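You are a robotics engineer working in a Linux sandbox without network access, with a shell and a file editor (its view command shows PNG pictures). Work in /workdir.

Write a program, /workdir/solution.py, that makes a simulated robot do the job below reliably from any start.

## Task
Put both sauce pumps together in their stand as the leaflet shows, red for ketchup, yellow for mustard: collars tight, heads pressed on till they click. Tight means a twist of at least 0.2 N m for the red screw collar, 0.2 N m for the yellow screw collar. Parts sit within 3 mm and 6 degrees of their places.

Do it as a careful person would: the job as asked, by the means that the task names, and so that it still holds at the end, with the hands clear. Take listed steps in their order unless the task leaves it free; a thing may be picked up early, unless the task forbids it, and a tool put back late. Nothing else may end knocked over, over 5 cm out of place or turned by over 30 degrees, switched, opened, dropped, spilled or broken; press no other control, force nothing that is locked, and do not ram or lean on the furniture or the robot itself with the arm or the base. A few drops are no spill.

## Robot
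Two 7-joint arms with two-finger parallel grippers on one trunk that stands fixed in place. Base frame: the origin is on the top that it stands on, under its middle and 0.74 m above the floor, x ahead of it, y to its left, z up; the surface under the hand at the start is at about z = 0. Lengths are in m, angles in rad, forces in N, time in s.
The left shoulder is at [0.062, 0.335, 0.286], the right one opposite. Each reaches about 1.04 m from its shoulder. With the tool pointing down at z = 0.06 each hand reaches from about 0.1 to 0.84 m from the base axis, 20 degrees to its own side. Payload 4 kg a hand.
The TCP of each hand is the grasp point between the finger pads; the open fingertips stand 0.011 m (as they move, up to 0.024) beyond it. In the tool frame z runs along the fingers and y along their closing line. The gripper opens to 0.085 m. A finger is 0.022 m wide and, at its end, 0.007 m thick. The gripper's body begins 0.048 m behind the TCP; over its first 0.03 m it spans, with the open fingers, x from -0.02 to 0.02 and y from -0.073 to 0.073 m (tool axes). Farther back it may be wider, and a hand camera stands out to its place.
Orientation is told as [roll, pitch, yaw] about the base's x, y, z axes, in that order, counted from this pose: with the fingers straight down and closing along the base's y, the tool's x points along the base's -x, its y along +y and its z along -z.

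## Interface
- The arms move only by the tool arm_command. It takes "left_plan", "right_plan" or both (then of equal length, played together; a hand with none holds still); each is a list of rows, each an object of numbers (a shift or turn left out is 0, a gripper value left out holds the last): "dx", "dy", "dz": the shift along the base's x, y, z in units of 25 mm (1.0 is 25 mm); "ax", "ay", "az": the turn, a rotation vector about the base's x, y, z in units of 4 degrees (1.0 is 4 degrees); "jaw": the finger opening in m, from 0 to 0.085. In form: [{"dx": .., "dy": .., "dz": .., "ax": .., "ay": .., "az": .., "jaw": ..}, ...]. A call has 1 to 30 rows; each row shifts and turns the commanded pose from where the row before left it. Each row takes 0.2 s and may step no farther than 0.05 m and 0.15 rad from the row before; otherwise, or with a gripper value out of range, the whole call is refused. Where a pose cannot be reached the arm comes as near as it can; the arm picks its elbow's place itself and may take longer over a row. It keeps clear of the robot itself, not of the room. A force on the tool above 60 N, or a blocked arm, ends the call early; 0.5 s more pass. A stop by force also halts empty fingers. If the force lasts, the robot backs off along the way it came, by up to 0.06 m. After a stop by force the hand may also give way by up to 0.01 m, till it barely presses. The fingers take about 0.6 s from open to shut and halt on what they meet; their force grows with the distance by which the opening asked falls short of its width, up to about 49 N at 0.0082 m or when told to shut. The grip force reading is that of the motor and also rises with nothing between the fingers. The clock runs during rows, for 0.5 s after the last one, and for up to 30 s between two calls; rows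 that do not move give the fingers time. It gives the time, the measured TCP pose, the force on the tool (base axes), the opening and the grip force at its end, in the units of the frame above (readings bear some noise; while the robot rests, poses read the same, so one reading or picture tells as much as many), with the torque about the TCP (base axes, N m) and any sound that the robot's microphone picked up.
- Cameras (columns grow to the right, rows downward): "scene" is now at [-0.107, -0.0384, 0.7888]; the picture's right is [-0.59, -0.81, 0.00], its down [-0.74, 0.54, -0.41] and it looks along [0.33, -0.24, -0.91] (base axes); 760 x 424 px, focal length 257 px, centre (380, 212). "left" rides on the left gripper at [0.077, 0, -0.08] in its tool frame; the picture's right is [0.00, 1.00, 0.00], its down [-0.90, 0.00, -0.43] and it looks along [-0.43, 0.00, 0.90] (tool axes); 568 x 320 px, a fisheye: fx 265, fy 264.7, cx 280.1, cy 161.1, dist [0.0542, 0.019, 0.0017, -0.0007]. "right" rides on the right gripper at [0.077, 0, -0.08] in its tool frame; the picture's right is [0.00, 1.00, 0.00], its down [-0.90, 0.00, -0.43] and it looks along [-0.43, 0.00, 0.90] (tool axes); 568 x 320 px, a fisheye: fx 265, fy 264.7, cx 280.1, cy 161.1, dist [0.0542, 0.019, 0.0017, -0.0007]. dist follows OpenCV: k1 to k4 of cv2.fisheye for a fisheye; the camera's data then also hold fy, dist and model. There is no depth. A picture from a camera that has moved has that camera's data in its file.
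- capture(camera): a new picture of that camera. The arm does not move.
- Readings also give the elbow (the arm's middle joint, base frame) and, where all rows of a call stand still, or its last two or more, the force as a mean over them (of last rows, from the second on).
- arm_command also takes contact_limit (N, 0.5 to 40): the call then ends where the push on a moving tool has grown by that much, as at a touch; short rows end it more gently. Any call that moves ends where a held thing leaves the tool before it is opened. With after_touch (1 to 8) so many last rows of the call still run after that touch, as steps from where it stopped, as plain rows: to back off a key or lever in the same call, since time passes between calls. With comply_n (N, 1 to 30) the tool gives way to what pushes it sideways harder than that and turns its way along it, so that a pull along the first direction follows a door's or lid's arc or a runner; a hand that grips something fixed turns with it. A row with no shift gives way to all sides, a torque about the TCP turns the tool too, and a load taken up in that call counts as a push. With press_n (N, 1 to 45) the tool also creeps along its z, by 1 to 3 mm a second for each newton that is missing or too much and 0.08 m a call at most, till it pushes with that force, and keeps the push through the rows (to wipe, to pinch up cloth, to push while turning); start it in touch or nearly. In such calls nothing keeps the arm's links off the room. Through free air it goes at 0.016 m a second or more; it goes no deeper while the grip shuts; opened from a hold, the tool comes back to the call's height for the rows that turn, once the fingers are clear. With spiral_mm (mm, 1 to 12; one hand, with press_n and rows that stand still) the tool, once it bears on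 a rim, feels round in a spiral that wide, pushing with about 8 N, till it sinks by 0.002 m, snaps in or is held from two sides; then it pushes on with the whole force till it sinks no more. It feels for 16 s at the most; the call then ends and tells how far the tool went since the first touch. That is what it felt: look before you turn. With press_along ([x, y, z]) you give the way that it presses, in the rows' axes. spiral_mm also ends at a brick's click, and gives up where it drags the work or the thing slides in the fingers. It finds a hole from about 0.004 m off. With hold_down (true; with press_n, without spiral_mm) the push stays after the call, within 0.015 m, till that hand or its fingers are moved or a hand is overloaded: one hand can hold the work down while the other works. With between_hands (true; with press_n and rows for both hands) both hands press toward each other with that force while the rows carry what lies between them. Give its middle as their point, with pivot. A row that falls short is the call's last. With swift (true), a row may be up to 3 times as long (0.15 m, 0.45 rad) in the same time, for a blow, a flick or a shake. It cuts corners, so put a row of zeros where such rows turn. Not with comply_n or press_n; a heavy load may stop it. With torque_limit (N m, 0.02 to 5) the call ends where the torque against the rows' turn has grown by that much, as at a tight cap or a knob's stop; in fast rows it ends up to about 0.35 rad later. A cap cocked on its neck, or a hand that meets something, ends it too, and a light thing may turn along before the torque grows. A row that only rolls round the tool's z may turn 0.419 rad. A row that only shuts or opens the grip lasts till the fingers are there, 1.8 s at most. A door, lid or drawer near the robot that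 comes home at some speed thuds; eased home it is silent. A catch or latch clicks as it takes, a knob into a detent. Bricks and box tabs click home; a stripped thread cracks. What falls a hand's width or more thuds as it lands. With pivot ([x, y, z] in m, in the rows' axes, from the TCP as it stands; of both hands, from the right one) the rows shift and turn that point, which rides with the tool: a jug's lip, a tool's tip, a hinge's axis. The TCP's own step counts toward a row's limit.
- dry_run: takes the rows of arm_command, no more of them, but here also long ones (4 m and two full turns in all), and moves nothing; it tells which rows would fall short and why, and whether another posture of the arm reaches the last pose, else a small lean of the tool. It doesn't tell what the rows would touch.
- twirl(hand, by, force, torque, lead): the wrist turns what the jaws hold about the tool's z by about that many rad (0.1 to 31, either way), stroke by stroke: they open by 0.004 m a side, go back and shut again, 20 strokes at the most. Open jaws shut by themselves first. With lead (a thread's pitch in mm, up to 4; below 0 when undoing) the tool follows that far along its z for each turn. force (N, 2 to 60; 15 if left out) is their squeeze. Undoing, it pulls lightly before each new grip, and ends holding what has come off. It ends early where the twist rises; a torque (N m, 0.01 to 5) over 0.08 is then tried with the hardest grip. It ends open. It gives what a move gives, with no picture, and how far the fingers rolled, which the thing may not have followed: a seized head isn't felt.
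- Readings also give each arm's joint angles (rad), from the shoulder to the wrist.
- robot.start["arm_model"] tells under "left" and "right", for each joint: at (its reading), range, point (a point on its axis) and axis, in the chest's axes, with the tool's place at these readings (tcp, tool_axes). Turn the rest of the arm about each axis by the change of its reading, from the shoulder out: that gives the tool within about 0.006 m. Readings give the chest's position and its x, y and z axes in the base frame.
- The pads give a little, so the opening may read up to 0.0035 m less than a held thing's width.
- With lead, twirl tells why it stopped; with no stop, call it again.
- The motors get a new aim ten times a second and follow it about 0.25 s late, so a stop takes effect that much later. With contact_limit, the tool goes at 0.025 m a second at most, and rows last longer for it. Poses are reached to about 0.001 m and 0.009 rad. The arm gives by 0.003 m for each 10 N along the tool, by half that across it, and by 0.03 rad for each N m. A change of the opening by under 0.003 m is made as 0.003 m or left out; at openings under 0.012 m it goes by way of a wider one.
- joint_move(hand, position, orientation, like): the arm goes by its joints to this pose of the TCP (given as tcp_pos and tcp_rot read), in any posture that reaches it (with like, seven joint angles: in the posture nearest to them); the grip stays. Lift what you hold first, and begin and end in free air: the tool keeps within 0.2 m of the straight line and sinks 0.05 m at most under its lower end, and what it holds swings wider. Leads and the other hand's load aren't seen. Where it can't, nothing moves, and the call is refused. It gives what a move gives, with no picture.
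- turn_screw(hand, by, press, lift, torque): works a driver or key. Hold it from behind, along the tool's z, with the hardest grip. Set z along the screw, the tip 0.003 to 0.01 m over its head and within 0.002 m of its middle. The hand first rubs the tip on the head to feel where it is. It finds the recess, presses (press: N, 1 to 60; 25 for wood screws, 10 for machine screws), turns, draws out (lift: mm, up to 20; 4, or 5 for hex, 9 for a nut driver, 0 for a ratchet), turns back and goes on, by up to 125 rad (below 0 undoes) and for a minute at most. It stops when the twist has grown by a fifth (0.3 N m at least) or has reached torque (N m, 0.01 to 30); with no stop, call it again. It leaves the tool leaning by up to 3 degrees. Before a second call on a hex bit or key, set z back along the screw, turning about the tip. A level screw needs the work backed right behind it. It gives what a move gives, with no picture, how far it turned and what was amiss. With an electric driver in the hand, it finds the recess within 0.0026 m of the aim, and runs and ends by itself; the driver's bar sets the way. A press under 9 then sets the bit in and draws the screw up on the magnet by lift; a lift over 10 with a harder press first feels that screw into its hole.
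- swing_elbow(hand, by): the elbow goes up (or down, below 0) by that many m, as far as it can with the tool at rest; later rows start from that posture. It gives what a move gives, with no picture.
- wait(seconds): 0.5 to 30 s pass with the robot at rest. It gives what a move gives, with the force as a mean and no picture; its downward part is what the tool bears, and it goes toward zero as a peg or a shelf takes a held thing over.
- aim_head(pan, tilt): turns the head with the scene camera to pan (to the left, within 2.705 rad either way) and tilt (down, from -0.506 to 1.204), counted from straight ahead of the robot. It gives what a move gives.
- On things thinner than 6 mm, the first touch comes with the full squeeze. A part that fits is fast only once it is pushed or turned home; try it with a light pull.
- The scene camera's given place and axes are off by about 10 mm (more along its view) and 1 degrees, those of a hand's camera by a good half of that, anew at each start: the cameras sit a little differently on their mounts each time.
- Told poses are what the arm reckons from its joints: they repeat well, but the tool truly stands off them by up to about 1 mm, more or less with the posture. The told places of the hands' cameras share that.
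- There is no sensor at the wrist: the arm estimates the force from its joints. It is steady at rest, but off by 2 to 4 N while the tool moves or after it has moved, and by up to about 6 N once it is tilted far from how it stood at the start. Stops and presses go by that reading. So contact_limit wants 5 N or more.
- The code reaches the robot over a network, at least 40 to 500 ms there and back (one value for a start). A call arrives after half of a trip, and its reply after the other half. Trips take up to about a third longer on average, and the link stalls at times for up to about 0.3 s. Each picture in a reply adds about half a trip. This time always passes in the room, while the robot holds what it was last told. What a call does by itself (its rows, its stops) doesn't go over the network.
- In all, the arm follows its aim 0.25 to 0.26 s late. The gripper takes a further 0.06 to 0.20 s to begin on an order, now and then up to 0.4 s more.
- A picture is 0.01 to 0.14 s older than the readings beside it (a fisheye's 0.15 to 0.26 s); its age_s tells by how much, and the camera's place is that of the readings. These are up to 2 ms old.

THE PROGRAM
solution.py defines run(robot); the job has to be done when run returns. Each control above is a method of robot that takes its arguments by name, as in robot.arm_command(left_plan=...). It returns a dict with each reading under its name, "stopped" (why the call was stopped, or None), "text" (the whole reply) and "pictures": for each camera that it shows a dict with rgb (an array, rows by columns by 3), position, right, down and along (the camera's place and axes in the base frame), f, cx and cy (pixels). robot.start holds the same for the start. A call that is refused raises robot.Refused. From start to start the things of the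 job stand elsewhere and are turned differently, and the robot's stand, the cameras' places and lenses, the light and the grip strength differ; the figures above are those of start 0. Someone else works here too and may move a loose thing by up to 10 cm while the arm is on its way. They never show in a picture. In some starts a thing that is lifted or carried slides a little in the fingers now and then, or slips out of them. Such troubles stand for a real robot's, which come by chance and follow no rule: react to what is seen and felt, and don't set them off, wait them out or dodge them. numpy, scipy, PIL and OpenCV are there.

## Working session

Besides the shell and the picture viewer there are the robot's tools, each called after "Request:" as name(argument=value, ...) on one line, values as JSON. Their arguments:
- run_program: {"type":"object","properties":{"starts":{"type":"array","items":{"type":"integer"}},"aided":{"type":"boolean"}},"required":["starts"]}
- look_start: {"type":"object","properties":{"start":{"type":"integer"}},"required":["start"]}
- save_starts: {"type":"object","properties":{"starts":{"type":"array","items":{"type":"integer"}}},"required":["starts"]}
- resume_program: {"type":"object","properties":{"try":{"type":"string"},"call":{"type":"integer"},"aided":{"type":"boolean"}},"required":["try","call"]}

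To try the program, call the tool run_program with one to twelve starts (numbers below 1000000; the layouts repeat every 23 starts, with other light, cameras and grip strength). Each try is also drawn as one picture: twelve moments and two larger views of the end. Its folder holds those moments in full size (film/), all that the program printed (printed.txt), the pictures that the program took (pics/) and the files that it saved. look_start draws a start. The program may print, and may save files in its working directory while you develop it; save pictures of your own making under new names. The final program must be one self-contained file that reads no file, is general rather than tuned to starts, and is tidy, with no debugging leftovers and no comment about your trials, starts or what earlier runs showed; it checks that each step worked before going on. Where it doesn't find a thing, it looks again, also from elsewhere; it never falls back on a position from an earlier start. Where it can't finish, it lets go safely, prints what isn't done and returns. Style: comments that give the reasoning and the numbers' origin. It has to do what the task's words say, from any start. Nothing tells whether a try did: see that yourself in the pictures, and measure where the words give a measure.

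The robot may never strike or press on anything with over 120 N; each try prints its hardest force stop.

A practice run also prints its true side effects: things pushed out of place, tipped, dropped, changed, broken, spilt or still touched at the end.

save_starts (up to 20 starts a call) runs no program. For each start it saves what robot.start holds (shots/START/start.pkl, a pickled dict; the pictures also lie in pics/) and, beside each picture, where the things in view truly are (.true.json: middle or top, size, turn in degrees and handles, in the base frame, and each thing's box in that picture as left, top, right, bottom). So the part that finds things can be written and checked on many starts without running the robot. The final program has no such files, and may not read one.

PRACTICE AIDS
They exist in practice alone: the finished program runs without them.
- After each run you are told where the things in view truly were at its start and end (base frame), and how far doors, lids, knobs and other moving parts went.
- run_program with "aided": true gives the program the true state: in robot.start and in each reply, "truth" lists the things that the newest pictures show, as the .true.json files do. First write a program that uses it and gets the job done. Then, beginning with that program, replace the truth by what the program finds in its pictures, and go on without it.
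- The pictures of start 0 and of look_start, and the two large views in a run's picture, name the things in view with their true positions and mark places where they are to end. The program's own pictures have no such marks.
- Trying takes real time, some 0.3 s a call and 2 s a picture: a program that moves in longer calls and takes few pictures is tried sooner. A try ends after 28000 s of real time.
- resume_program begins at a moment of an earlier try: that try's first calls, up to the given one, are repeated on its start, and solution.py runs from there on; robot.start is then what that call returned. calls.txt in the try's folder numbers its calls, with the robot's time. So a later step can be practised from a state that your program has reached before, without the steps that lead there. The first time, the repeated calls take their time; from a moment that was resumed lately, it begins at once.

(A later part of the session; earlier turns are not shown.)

```bash
cd /workdir && cut -c1-230 runs/016_start60/log.txt | grep -v "=====" | tail -42; echo; cut -c1-230 runs/016_start52/log.txt | grep -v "=====" | head -40
```

```text
209s #106 v29   load 0.73/127 moved [0.3 -0.0 0.2] [0.2 0.2 0.0] err[-0.7 -0.7 0.3] tilt 0.3/1 yaw 134.9/135.0
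209s #106 v29   host stand 0.80/146 moved [0.0 -0.5 0.1] 0.0 
217s #108 v29   lower True from [-0.0 0.1 59.2][0.2 -0.2 -0.1] to [-0.3 -0.3 0.2] F [-0.2 -0.4 2.9]
230s #117 v31   host stand 0.59/853 moved [-0.0 -0.6 0.4] -0.0 
230s #117 v31   offset jar [-1.4 -0.8 -1.0][-0.2 0.9 -0.4] err[1.0 0.5 -1.0] tilt 0.9/0 yaw 134.6/135.0
233s #119 v31  take jar right [668 -246 50] lean 0 cost 0 grip 4 open 78
246s #124 v32   review jar True 0.72/156 moved [-1.1 1.5 -0.2] err[0.1 0.4 -0.0] tilt 0.0/0 yaw -34.8/145.0
249s #127 v33   review jar True 0.78/156 moved [-0.5 0.3 0.0] err[-0.5 0.7 -0.0] tilt 0.1/0 yaw -34.6/145.0
254s #131 v34   review jar True 0.84/156 moved [0.0 0.2 0.0] err[-0.4 0.9 -0.0] tilt 0.1/0 yaw -34.7/145.0
260s #135 v34     arm_command {} STOP stopped in row 6 (right hand): the held thing left the tool; the commanded pose is now the measured one HEARD None [1.2 -3.2 0.7]
260s #135 v34 TROUBLE the jar slipped out of the fingers
278s #149 v38 gather 1 wanted; lost jar
303s #162 v42 TROUBLE the left arm reaches none of the poses
303s #162 v42 TROUBLE the left arm reaches none of the poses
303s #162 v42 TROUBLE the left arm reaches none of the poses
303s #162 v42 TROUBLE the left arm reaches none of the poses
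331s #176 v46 TROUBLE the right arm reaches none of the poses
331s #176 v46 TROUBLE the right arm reaches none of the poses
331s #176 v46 TROUBLE the right arm reaches none of the poses
331s #176 v46 TROUBLE the right arm reaches none of the poses
331s #176 v46 gather 1 wanted; lost jar
353s #189 v50 gather 1 wanted; lost jar
353s #189 v50 TROUBLE no jar was found for the yellow pump
375s #204 v54 TROUBLE the left arm reaches none of the poses
404s #226 v61 TROUBLE the right arm reaches none of the poses
414s #235 v64 gather 1 wanted; lost jar
433s #247 v68 gather 1 wanted; lost jar
433s #247 v68 TROUBLE no jar was found for the yellow pump
454s #262 v72 TROUBLE the left arm reaches none of the poses
487s #284 v79 TROUBLE the right arm reaches none of the poses
498s #293 v82 gather 1 wanted; lost jar
516s #305 v86 gather 1 wanted; lost jar
516s #305 v86 TROUBLE no jar was found for the yellow pump
586s #357 v102 gather 1 wanted; lost | jar [462 -38 56] 0
586s #357 v102 TROUBLE no hand can move the jar
592s #359 v102 TROUBLE no hand can move the jar
596s #361 v102 TROUBLE no hand can move the jar
628s #363 v102 TROUBLE no hand can move the jar
660s #365 v102 TROUBLE no hand can move the jar
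691s #367 v102 TROUBLE no hand can move the jar
723s #369 v102 TROUBLE no hand can move the jar
755s #371 v102 TROUBLE no hand can move the jar

99s #54 v15 gather 20 wanted; lost
185s #81 v23 survey stand [495.2 -70.9 -0.2][-0.1 0.0 135.0] mounts [-2.3 7.2 -0.6][0.7 -0.5 -0.8] [-2.9 -2.1 -13.0][-0.1 -0.5 0.9] lost
195s #83 v23  take jar right [110 138 50] lean 15 cost 1 grip 2 open 78
229s #92 v24   review jar True 0.89/156 moved [1.1 0.7 -0.0] err[0.4 0.9 -0.0] tilt 0.0/0 yaw -52.8/127.0
233s #95 v25   review jar True 0.91/156 moved [-0.3 0.8 -0.0] err[0.2 1.7 -0.0] tilt 0.0/0 yaw -52.8/127.0
239s #99 v26   review jar False 0.82/124 moved [0.0 0.0 0.0] err[0.2 1.7 -0.0] tilt 0.0/0 yaw -52.8/127.0
239s #99 v26 TROUBLE the jar is not where it was
253s #103 v26 TROUBLE joint_move was refused: it found no way there; nothing moved
255s #105 v26  take jar right [752 -444 50] lean 15 cost 1 grip 2 open 78
277s #113 v27   review jar True 0.97/167 moved [-0.2 0.4 -0.2] err[0.4 -1.0 -0.1] tilt 0.0/0 yaw -157.4/23.0
282s #116 v28   review jar True 0.98/167 moved [0.3 0.1 0.0] err[0.7 -0.9 -0.0] tilt 0.1/0 yaw -157.4/23.0
288s #120 v29   review jar True 0.84/159 moved [0.1 0.0 0.0] err[0.8 -0.9 -0.0] tilt 0.1/0 yaw -157.3/23.0
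297s #126 v30   load 0.86/129 moved [-0.2 0.5 0.3] [-0.0 -0.2 0.1] err[1.0 -1.0 -0.4] tilt 0.4/0 yaw -157.4/23.0
297s #126 v30  taken, gap [58.0]
297s #126 v30  leave jar at stand [532 -108 6] lean 15 drop 0
308s #131 v31   load 0.81/129 moved [0.4 0.0 0.2] [0.0 0.2 -0.1] err[-0.6 -0.9 -0.0] tilt 0.2/0 yaw 135.2/-45.0
308s #131 v31   host stand 0.71/428 moved [-0.2 -0.1 -0.1] -0.2 
312s #134 v32   load 0.79/128 moved [-0.0 0.2 0.1] [0.0 0.1 0.0] err[-0.7 -1.2 0.1] tilt 0.0/0 yaw 134.6/-45.0
312s #134 v32   host stand 0.69/460 moved [-0.4 -0.4 -0.3] -0.3 
320s #136 v32   lower True from [-0.0 0.0 59.5][0.0 -0.1 -0.1] to [0.5 0.3 0.4] F [2.4 -0.6 0.4]
333s #145 v34   host stand 0.60/998 moved [0.2 -0.4 -0.2] -0.1 
333s #145 v34   offset jar [0.1 -0.4 -0.7][0.1 0.4 -0.2] err[-0.1 -0.0 -0.8] tilt 0.4/0 yaw 134.8/-45.0
361s #161 v38 TROUBLE the left arm reaches none of the poses
361s #161 v38 TROUBLE the left arm reaches none of the poses
361s #161 v38 TROUBLE the left arm reaches none of the poses
361s #161 v38 TROUBLE the left arm reaches none of the poses
389s #175 v42 TROUBLE the right arm reaches none of the poses
389s #175 v42 TROUBLE the right arm reaches none of the poses
389s #175 v42 TROUBLE the right arm reaches none of the poses
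389s #175 v42 TROUBLE the right arm reaches none of the poses
389s #175 v42 gather 1 wanted; lost | jar [532 -107 56] 0
389s #175 v42 TROUBLE no hand can move the jar
395s #177 v42 TROUBLE no hand can move the jar
399s #179 v42 TROUBLE no hand can move the jar
403s #181 v42 TROUBLE no hand can move the jar
407s #183 v42 TROUBLE no hand can move the jar
411s #185 v42 TROUBLE no hand can move the jar
415s #187 v42 TROUBLE no hand can move the jar
430s #189 v42 TROUBLE no hand can move the jar
445s #191 v42 TROUBLE no hand can move the jar
```

```bash
cd /workdir && wc -l src/*.py dev/*.py
```

```text
   105 src/00_head.py
   136 src/10_solids.py
    98 src/20_view.py
    79 src/30_things.py
    46 src/35_parts.py
   144 src/40_arm.py
   148 src/50_fit.py
   225 src/55_find.py
   250 src/60_hand.py
   215 src/65_plan.py
   191 src/70_counter.py
   379 src/80_job.py
    50 dev/base0.py
    59 dev/cal0.py
    64 dev/dims.py
    74 dev/kin0.py
    85 dev/lib.py
    58 dev/log.py
    12 dev/mont.py
    24 dev/rec.py
     6 dev/res0.py
     1 dev/st3.py
    16 dev/survey0.py
  2465 total
```

```bash
cd /workdir && cat src/80_job.py
```

```text
# ---------------------------------------------------------------- the job

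# The leaflet's steps, in its order. For each: the host, its mouth's height, how deep the part's foot goes below
# that (mm), how far the part may fall into place (mm) and how far the tool may lean (degrees).
STEPS = {JAR: (STAND, 60.3, 54.3, 0, 45), LID: (JAR, 100, 6, 0, 30), BARREL: (LID, 25, 110, 20, 90),
         BALL: (BARREL, 113, 60, 68, 60), SPRING: (BARREL, 113, 58, 46, 90), PLUNGER: (BARREL, 113, 18, 0, 90),
         COLLAR: (PLUNGER, 66, 56, 0, 30), HEAD: (PLUNGER, 66, 12, 0, 15)}
THREAD, PITCH = 0.006, 3  # a collar goes down two turns of 3 mm
TWIST = 0.35  # N m: the 0.2 asked for, and room for the error of a torque that is reckoned from the joints
GRIPPED = np.r_[1.2 * MM, 0.4 * MM, 0.8 * MM, 0.7 * DEG, 2 * DEG, 4 * DEG]  # how far a part sits off, in tool axes
SLID = GRIPPED * (4, 1, 8, 1.5, 5, 2)
ATTEMPTS = 6


class Job:
    def __init__(self, robot):
        self.cell = Cell(robot)
        self.counter = Counter(self.cell)
        self.stand = None
        self.pumps = {sauce: {} for sauce in SAUCES}  # the parts that are in place, by kind
        self.finished = {sauce: [] for sauce in SAUCES}  # the kinds whose steps are done
        self.doubted = {}  # where things were when a picture failed to show them, during this step

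    @property
    def built(self):
        return [self.stand, *(part for pump in self.pumps.values() for part in pump.values())]

    @property
    def loose(self):
        return [thing for thing in self.counter.others(*self.built) if thing.kind in STEPS]

    def place_of(self, kind, sauce):
        host, height, *rest = STEPS[kind]
        if kind is JAR:
            return Place(self.stand, (BAY_X[sauce], 0, height), *rest)
        return Place(self.pumps[sauce][host], (0, 0, height), *rest, self.stand.pose.yaw if kind is HEAD else None)

    def places_aside(self, part):
        """Places to put a part down. A barrel would topple and a ball roll, so they go to the boards."""
        if part.kind in (BARREL, BALL):
            spot, depth = (SOCKET, 30) if part.kind is BARREL else (TEE, 0)
            places = [Place(board, mouth, depth) for board, mouth in on_boards(spot, self.cell.things)]
            return [place for place in places if overlap(part.at(place.pose), self.loose) < -0.003]
        yaws = np.arange(0, 360 / part.kind.symmetry, 45) * DEG if part.kind.symmetry else [0]
        return [Place(Thing(part.kind, Pose.flat(*spot, yaw)), (0, 0, 0), 0)
                for spot in self.counter.free_spots(part, self.stand.pose.p) for yaw in yaws]

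    # ---- taking a part

    def watch(self, part, view):
        """Make sure that the part is where it was, and that nothing near it has been moved."""
        near = [thing for thing in self.counter.others(part, *self.built)
                if thing.kind is not LEAFLET and np.linalg.norm(thing.middle - part.middle) < 0.2]
        strays = self.counter.strays(near, view) + ([] if self.counter.review(part, [view]) else [part])
        # What has been looked for and found again in the same place just doesn't show from here.
        strays = [thing for thing in strays
                  if thing not in self.doubted or np.linalg.norm(self.doubted[thing] - thing.middle) > 0.004]
        for thing in strays:
            self.doubted[thing] = thing.middle
            self.counter.lose(thing)
        if strays:
            raise Trouble(f"the {' and the '.join(map(str, strays))} is not where it was")

    def come_down(self, visit, look):
        """Bring the open fingers round a part. `look` refits the part to a picture, at each of three heights."""
        hand, part = visit.hand, visit.part
        hand.other.park()
        hand.jaw(OPEN)
        hand.travel(visit.posture, visit.top)
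        planned, relative = part.at(part.pose), part.pose.inverse() @ visit.tool
        top = visit.top.p[2] - visit.tool.p[2]
        over = part.skin[:, 2].max() + 0.015 - visit.tool.p[2] - (gripper(OPEN) @ np.r_[visit.tool.R[2], -1]).min()

        def tool(rise):
            look(part, hand.look())
            if np.linalg.norm(part.middle - planned.middle) > 0.005 or part.pose.apart(planned.pose)[1] > 8 * DEG:
                raise Trouble(f"the {part} lies otherwise than it seemed from afar")
            return (part.pose @ relative).shifted(rise * EZ)

        if over < top - 0.025:
            hand.glide(tool(over))
        hand.glide(tool(min(over, top)), jaw=visit.opening)
        if not hand.glide(part.pose @ relative, 0.025, contact_limit=8) and hand.pose.apart(part.pose @ relative)[0] > 0.002:
            raise Trouble(f"the fingers met something on their way to the {part}")
        hand.settle(tool(0))

    def take(self, visit):
        hand, part = visit.hand, visit.part
        part.pose = visit.tool @ visit.grip.tool.inverse()  # of its equivalent poses, the one that the grip means
        self.come_down(visit, self.watch)
        hand.jaw(0)
        self.counter.touched.add(part)
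        if abs(hand.gap - visit.grip.width) > 0.003:
            hand.jaw(max(visit.opening, hand.gap + LETTING_GO))
            self.counter.lose(part)
            raise Trouble(f"the fingers did not close on the {part} as they should")
        self.cell.things.remove(part)
        hold = hand.pose.inverse() @ part.pose
        centred = -(hold @ visit.grip.tool).p[1] * EY  # the fingers have pushed it to their middle
        hand.load, hand.hold, hand.width = part, hold.shifted(centred), hand.gap
        hand.glide(hand.aim.shifted(0.02 * EZ), 0.04)
        hand.glide(hand.aim.shifted((visit.top.p[2] - hand.aim.p[2]) * EZ))
        self.review_load(hand, hand.look())

    def review_load(self, hand, view):
        """Fit the part in the fingers; unless it is clearly seen to have slid, it is taken to sit firm."""
        tool, part = hand.pose, hand.load
        pads, held = tool @ Pose((fingertip(hand.gap) - 0.008) * EZ), tool @ hand.hold

        def fitted(pose, slack, reaches, handicap):
            thing = part.at(pose)
            fit([([thing], slack, pads)], [view], self.cell.things, reaches)
            share, n = support(thing, [view], self.cell.things)
            return share * n / (n + 10) - handicap, thing.pose

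        options = [(0.2, held), fitted(held, GRIPPED, (6, 4, 2.5, 1.5, 1.5), 0)]
        if options[-1][0] < 0.7:
            options += [fitted(held.turned(swing * DEG * tool.R[:, 1], pads.p).shifted(-slide * MM * EZ), SLID,
                               (12, 8, 5, 3, 2, 1.5), 0.08) for slide in (0, 6) for swing in (0, -8, 8)]
        hand.hold = tool.inverse() @ max(options, key=lambda option: option[0])[1]

    # ---- leaving a part

    def sight_host(self, place, views, hiding=()):
        """The place as these pictures show it, so that the errors of arm and camera drop out.

        Returns it with the fitted copies of what stands round it.
        """
        body = self.built if place.host in self.built else [place.host] if place.host in self.cell.things else []
        copies, others = [thing.at(thing.pose) for thing in body], [*self.counter.others(*body), *hiding]
        seen = copy.copy(place)
        if copies:
            fit([(copies, spread(1.5, 0.7, 0.1, 0.4))], views, others, (5, 3, 2, 1.5))
            seen.host = copies[body.index(place.host)]
            play = spread(0.7, 0.1, 2 if place.host.kind is PLUNGER else 0.1, 0.5)
            fit([([seen.host], play, Pose(seen.host.pose.p))], views,
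                [thing for thing in copies if thing is not seen.host] + others, (4, 2.5, 1.5, 1.5))
        return seen, copies

    def leave(self, visit):
        """Carry the part to its place, put it in and let go."""
        hand, place, part = visit.hand, visit.place, visit.hand.load
        hand.travel(visit.posture, visit.top)
        seen = place

        def tool(rise):
            return seen.pose_near(visit.tool @ hand.hold, part.kind).shifted(rise * EZ) @ hand.hold.inverse()

        for attempt in range(3):
            for rise in (0.025, 0.008)[attempt > 0:]:
                hand.glide(tool(place.depth + rise))
                view = hand.look()
                self.review_load(hand, view)
                seen = self.sight_host(place, [view], [part.at(hand.pose @ hand.hold)])[0]
            hand.settle(tool(place.depth + 0.005))
            # A part that is let fall is let go at the height where the fingers have room, however it sits in them.
            goal = tool(0).shifted((visit.tool.p[2] - tool(0).p[2]) * EZ) if visit.drop else tool(0)
            if self.lower(hand, goal, visit):
                break
        else:
            raise Trouble(f"the {part} does not go into its place")
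        hand.load, part.pose = None, place.pose_near(hand.pose @ hand.hold, part.kind)
        self.cell.things.append(part)
        hand.jaw(visit.opening)
        self.rise(hand, visit)

    def lower(self, hand, goal, visit):
        """Down to the goal, slowly, since a stop acts 0.25 s late. On a rim, feel for the way in."""
        kind = hand.load.kind
        push = 14 if kind is PLUNGER else 7  # the piston rubs with about 6 N
        beyond = hand.aim.p - hand.pose.p - (0 if visit.drop else MM) * EZ
        hand.glide(goal.shifted(beyond), 0.01, contact_limit=push)
        slack = 0.006 if kind is HEAD and visit.place.depth else 0.0025  # a head rests above its click
        if hand.pose.p[2] > goal.p[2] + slack and kind is not BALL and visit.place.depth:
            hand.rows([{}] * 3, press_n=push + 3, spiral_mm=4, press_along=[0, 0, -1])
            hand.aim = hand.pose
        return hand.pose.p[2] < goal.p[2] + slack

    def rise(self, hand, visit):
        hand.glide(hand.aim.shifted(0.015 * EZ), 0.03)
        hand.glide(hand.aim.shifted(max(visit.top.p[2] - hand.aim.p[2], 0) * EZ))

    def offset(self, hand, part, place):
        """Look at a part from two sides. Returns its pose relative to its place; None if it isn't seen there."""
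        hand.jaw(OPEN)
        if part.kind in (BALL, SPRING):  # they show only straight down the bore
            views = self.counter.look_round(hand, place.host.pose(place.mouth), 1, 0.17, (0.1, 3))
        else:
            views = self.counter.look_round(hand, part.pose(part.kind.height * EZ), 2, 0.2, (45, 30), [hand.look()])
        seen, copies = self.sight_host(place, views)
        body = self.built if place.host in self.built else [place.host]
        others = [*copies, *self.counter.others(part, *body)]
        fitted = part.at(seen.pose @ place.pose.inverse() @ part.pose)
        others = [thing for thing in others if thing.kind is not part.kind or thing.pose.apart(fitted.pose)[0] > 0.01]
        fit([([fitted], spread(1.5, 3, 3, 4))], views, others, (8, 5, 3, 2, 1.5))
        share, n = support(fitted, views, others)
        return seen.pose.inverse() @ fitted.pose if share >= FOUND or part.kind in (BALL, SPRING) else None

    # ---- the steps

    def move(self, part, places, depth=0):
        """Bring a part to one of the places, or a step nearer to that. Returns the last visit if it got there."""
        planner = Planner(self.cell, part, self.loose)
        plan = planner.transfer(places) or not depth and planner.transfer(self.places_aside(part))
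        if not plan:
            raise Trouble(f"no hand can move the {part}")
        take, leave = plan
        if take.blockers or leave.blockers:
            blocker = (take.blockers + leave.blockers)[0]
            if depth == 2:
                raise Trouble(f"the {part} and the {blocker} are in each other's way")
            self.move(blocker, self.places_aside(blocker), depth + 1)
            return None
        self.take(take)
        far, angle = take.hand.hold.apart(take.grip.tool.inverse())
        if far > 0.004 or angle > 8 * DEG:
            leave = self.way_to_leave(take.hand, [leave.place])
        self.leave(leave)
        return leave if leave.place in places else None

    def way_to_leave(self, hand, places):
        """A visit that suits the way in which the part now sits in the fingers."""
        planner, grip = Planner(self.cell, hand.load, self.loose), Grip(hand.hold.inverse(), hand.gap)
        visit = planner.best_visit(hand, planner.leavings(grip, places), hand.joints)
        if not visit or visit.blockers:
            raise Trouble(f"the {hand.load} can't be put there as it is held")
        return visit

    def choose(self, kind, sauce):
        """The loose part for a step; of two alike the nearer."""
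        for search in (self.counter.search_nearby, self.counter.search_everywhere):
            search()
            parts = [thing for thing in self.loose if thing.kind is kind and (thing.colour == sauce or thing.colour not in SAUCES)]
            if parts:
                return min(parts, key=lambda part: np.linalg.norm(part.middle - self.stand.middle))
        raise Trouble(f"no {kind.name} was found for the {sauce} pump")

    def clear_stand(self):
        """Put aside the parts that lie in the bays, or that the pumps would shut in."""
        pumps = [Thing(PUMP, self.place_of(JAR, sauce).pose) for sauce in SAUCES]
        for part in sorted(self.loose, key=lambda part: -part.kind.height):
            for _ in range(3):
                depth = overlap(part, pumps)
                if part.kind is JAR or depth < -0.045 or depth < -0.002 and Planner(self.cell, part, self.loose, pumps).can_take():
                    break
                self.move(part, self.places_aside(part), 1)

    def put_in(self, kind, sauce):
        place = self.place_of(kind, sauce)
        for _ in range(5):
            part = self.choose(kind, sauce)
            if visit := self.move(part, [place]):
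                break
        else:
            raise Trouble(f"the {part} did not get to its place")
        off = self.offset(visit.hand, part, place)
        if off is None:
            self.counter.lose(part)
            raise Trouble(f"the {part} is not seen in its place")
        part.pose = place.pose @ off
        if kind is not HEAD and (np.hypot(*off.p[:2]) > 0.003 or abs(off.p[2]) > 0.003 or off.tilt > 5 * DEG):
            if kind not in (BALL, SPRING):
                raise Trouble(f"the {part} does not sit right")
        upright = place.pose_near(part.pose, kind).shifted((part.pose.p - place.pose.p) * [1, 1, 0])
        part.pose = Pose(upright.p, part.pose.R) if kind in (PLUNGER, JAR, LID) else upright
        self.pumps[sauce][kind] = part

    def over_pump(self, part, grip):
        """Bring the open fingers round a part that is in place. Returns the visit."""
        planner = Planner(self.cell, part, self.loose)
        visits = [planner.best_visit(hand, planner.takings(grip), hand.joints) for hand in self.cell.hands]
        visits = [visit for visit in visits if visit and not visit.blockers]
        if not visits:
            raise Trouble(f"no hand reaches the {part} from above")
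        visit = min(visits, key=lambda visit: visit.cost + visit.seconds + 8 * visit.hand.parked)
        visit.part, host = part.at(part.pose), Place(part, (0, 0, 0), 0)

        def look(thing, view):
            thing.pose = self.sight_host(host, [view])[0].host.pose

        self.come_down(visit, look)
        return visit

    def tighten(self, sauce):
        collar = self.pumps[sauce][COLLAR]
        visit = self.over_pump(collar, grips(COLLAR)[0])
        hand = visit.hand
        reply = self.cell.call("twirl", hand=hand.name, by=20, lead=PITCH, torque=TWIST)
        hand.aim = hand.pose
        self.rise(hand, visit)
        seat = Place(self.pumps[sauce][LID], (0, 0, 25), 12)
        collar.pose = seat.pose
        off = self.offset(hand, collar, seat)
        if "torque asked for" not in str(reply["stopped"]) or off is None or off.p[2] > 0.002:
            raise Trouble(f"the {collar} is not tight")

    def press(self, hand, most):
        """Push down in steps of about 5 N till something snaps. Returns whether it did."""
        self.cell.heard, rest = "", None
        for _ in range(20):
            hand.rows([{"dz": -0.08}, {}, {}, {}])
            hand.aim = hand.aim.shifted(-0.002 * EZ)
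            rest = hand.read("contact_force")[2] if rest is None else rest
            if "snap" in self.cell.heard or hand.read("contact_force")[2] - rest > most:
                break
        return "snap" in self.cell.heard

    def click(self, sauce):
        head = self.pumps[sauce][HEAD]
        grip = Grip(Pose((0, 0, HEAD.height + 0.004 + fingertip(0)), TOOL_DOWN), 0)
        visits = []
        planner = Planner(self.cell, head, self.loose)
        for hand in self.cell.hands:
            tools = [head.pose @ turned @ grip.tool for turned in equivalents(Pose(), COLLAR)]
            visits.append(planner.best_visit(hand, [Visit(head, grip, tool, 0, 0) for tool in tools], hand.joints))
        visit = min(filter(None, visits), key=lambda visit: visit.seconds + 8 * visit.hand.parked)
        hand = visit.hand
        hand.other.park()
        hand.travel(visit.posture, visit.top)
        hand.jaw(0)
        hand.glide(visit.tool.shifted(0.004 * EZ), 0.04)
        snapped = self.press(hand, 55)
        self.rise(hand, visit)
        off = self.offset(hand, head, self.place_of(HEAD, sauce))
        if not snapped:
            raise Trouble(f"the {head} did not click")

    def step(self, kind, sauce):
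        if kind is JAR:
            self.counter.search_nearby()
            self.clear_stand()
        if kind not in self.pumps[sauce]:
            self.put_in(kind, sauce)
        if kind is COLLAR:
            self.tighten(sauce)
        if kind is HEAD:
            self.click(sauce)

    def withdraw(self):
        """After trouble: the hand goes up, and puts down what it still holds."""
        for hand in self.cell.hands:
            if hand.load and hand.dropped():
                hand.load.pose = hand.pose @ hand.hold
                self.counter.lose(hand.load)
                hand.load = None
            lowest = carried(hand.tool_balls(), hand.pose.p[None], hand.pose.R[None])[0] @ [0, 0, 1, -1]
            hand.aim = hand.pose
            hand.glide(hand.aim.shifted(max(0.21 - lowest.min(), 0) * EZ), 0.06)
            if hand.load:
                self.leave(self.way_to_leave(hand, self.places_aside(hand.load)))

    def run(self):
        self.stand = self.counter.survey()
        for kind, sauce in itertools.product(STEPS, SAUCES):
            self.doubted = {}
            for _ in range(ATTEMPTS if len(self.finished[sauce]) == list(STEPS).index(kind) else 0):
                try:
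                    self.withdraw()
                    self.step(kind, sauce)
                    self.finished[sauce].append(kind)
                    break
                except Trouble as trouble:
                    print(f"{sauce} {kind.name}: {trouble}")


def run(robot):
    job = Job(robot)
    try:
        job.run()
        job.withdraw()
        for hand in job.cell.hands:
            hand.park()
    except Trouble as trouble:
        print(trouble)
    for sauce, finished in job.finished.items():
        missing = [kind.name for kind in STEPS if kind not in finished]
        print(f"{sauce} pump: " + (f"not done: {', '.join(missing)}" if missing else "done"))
```

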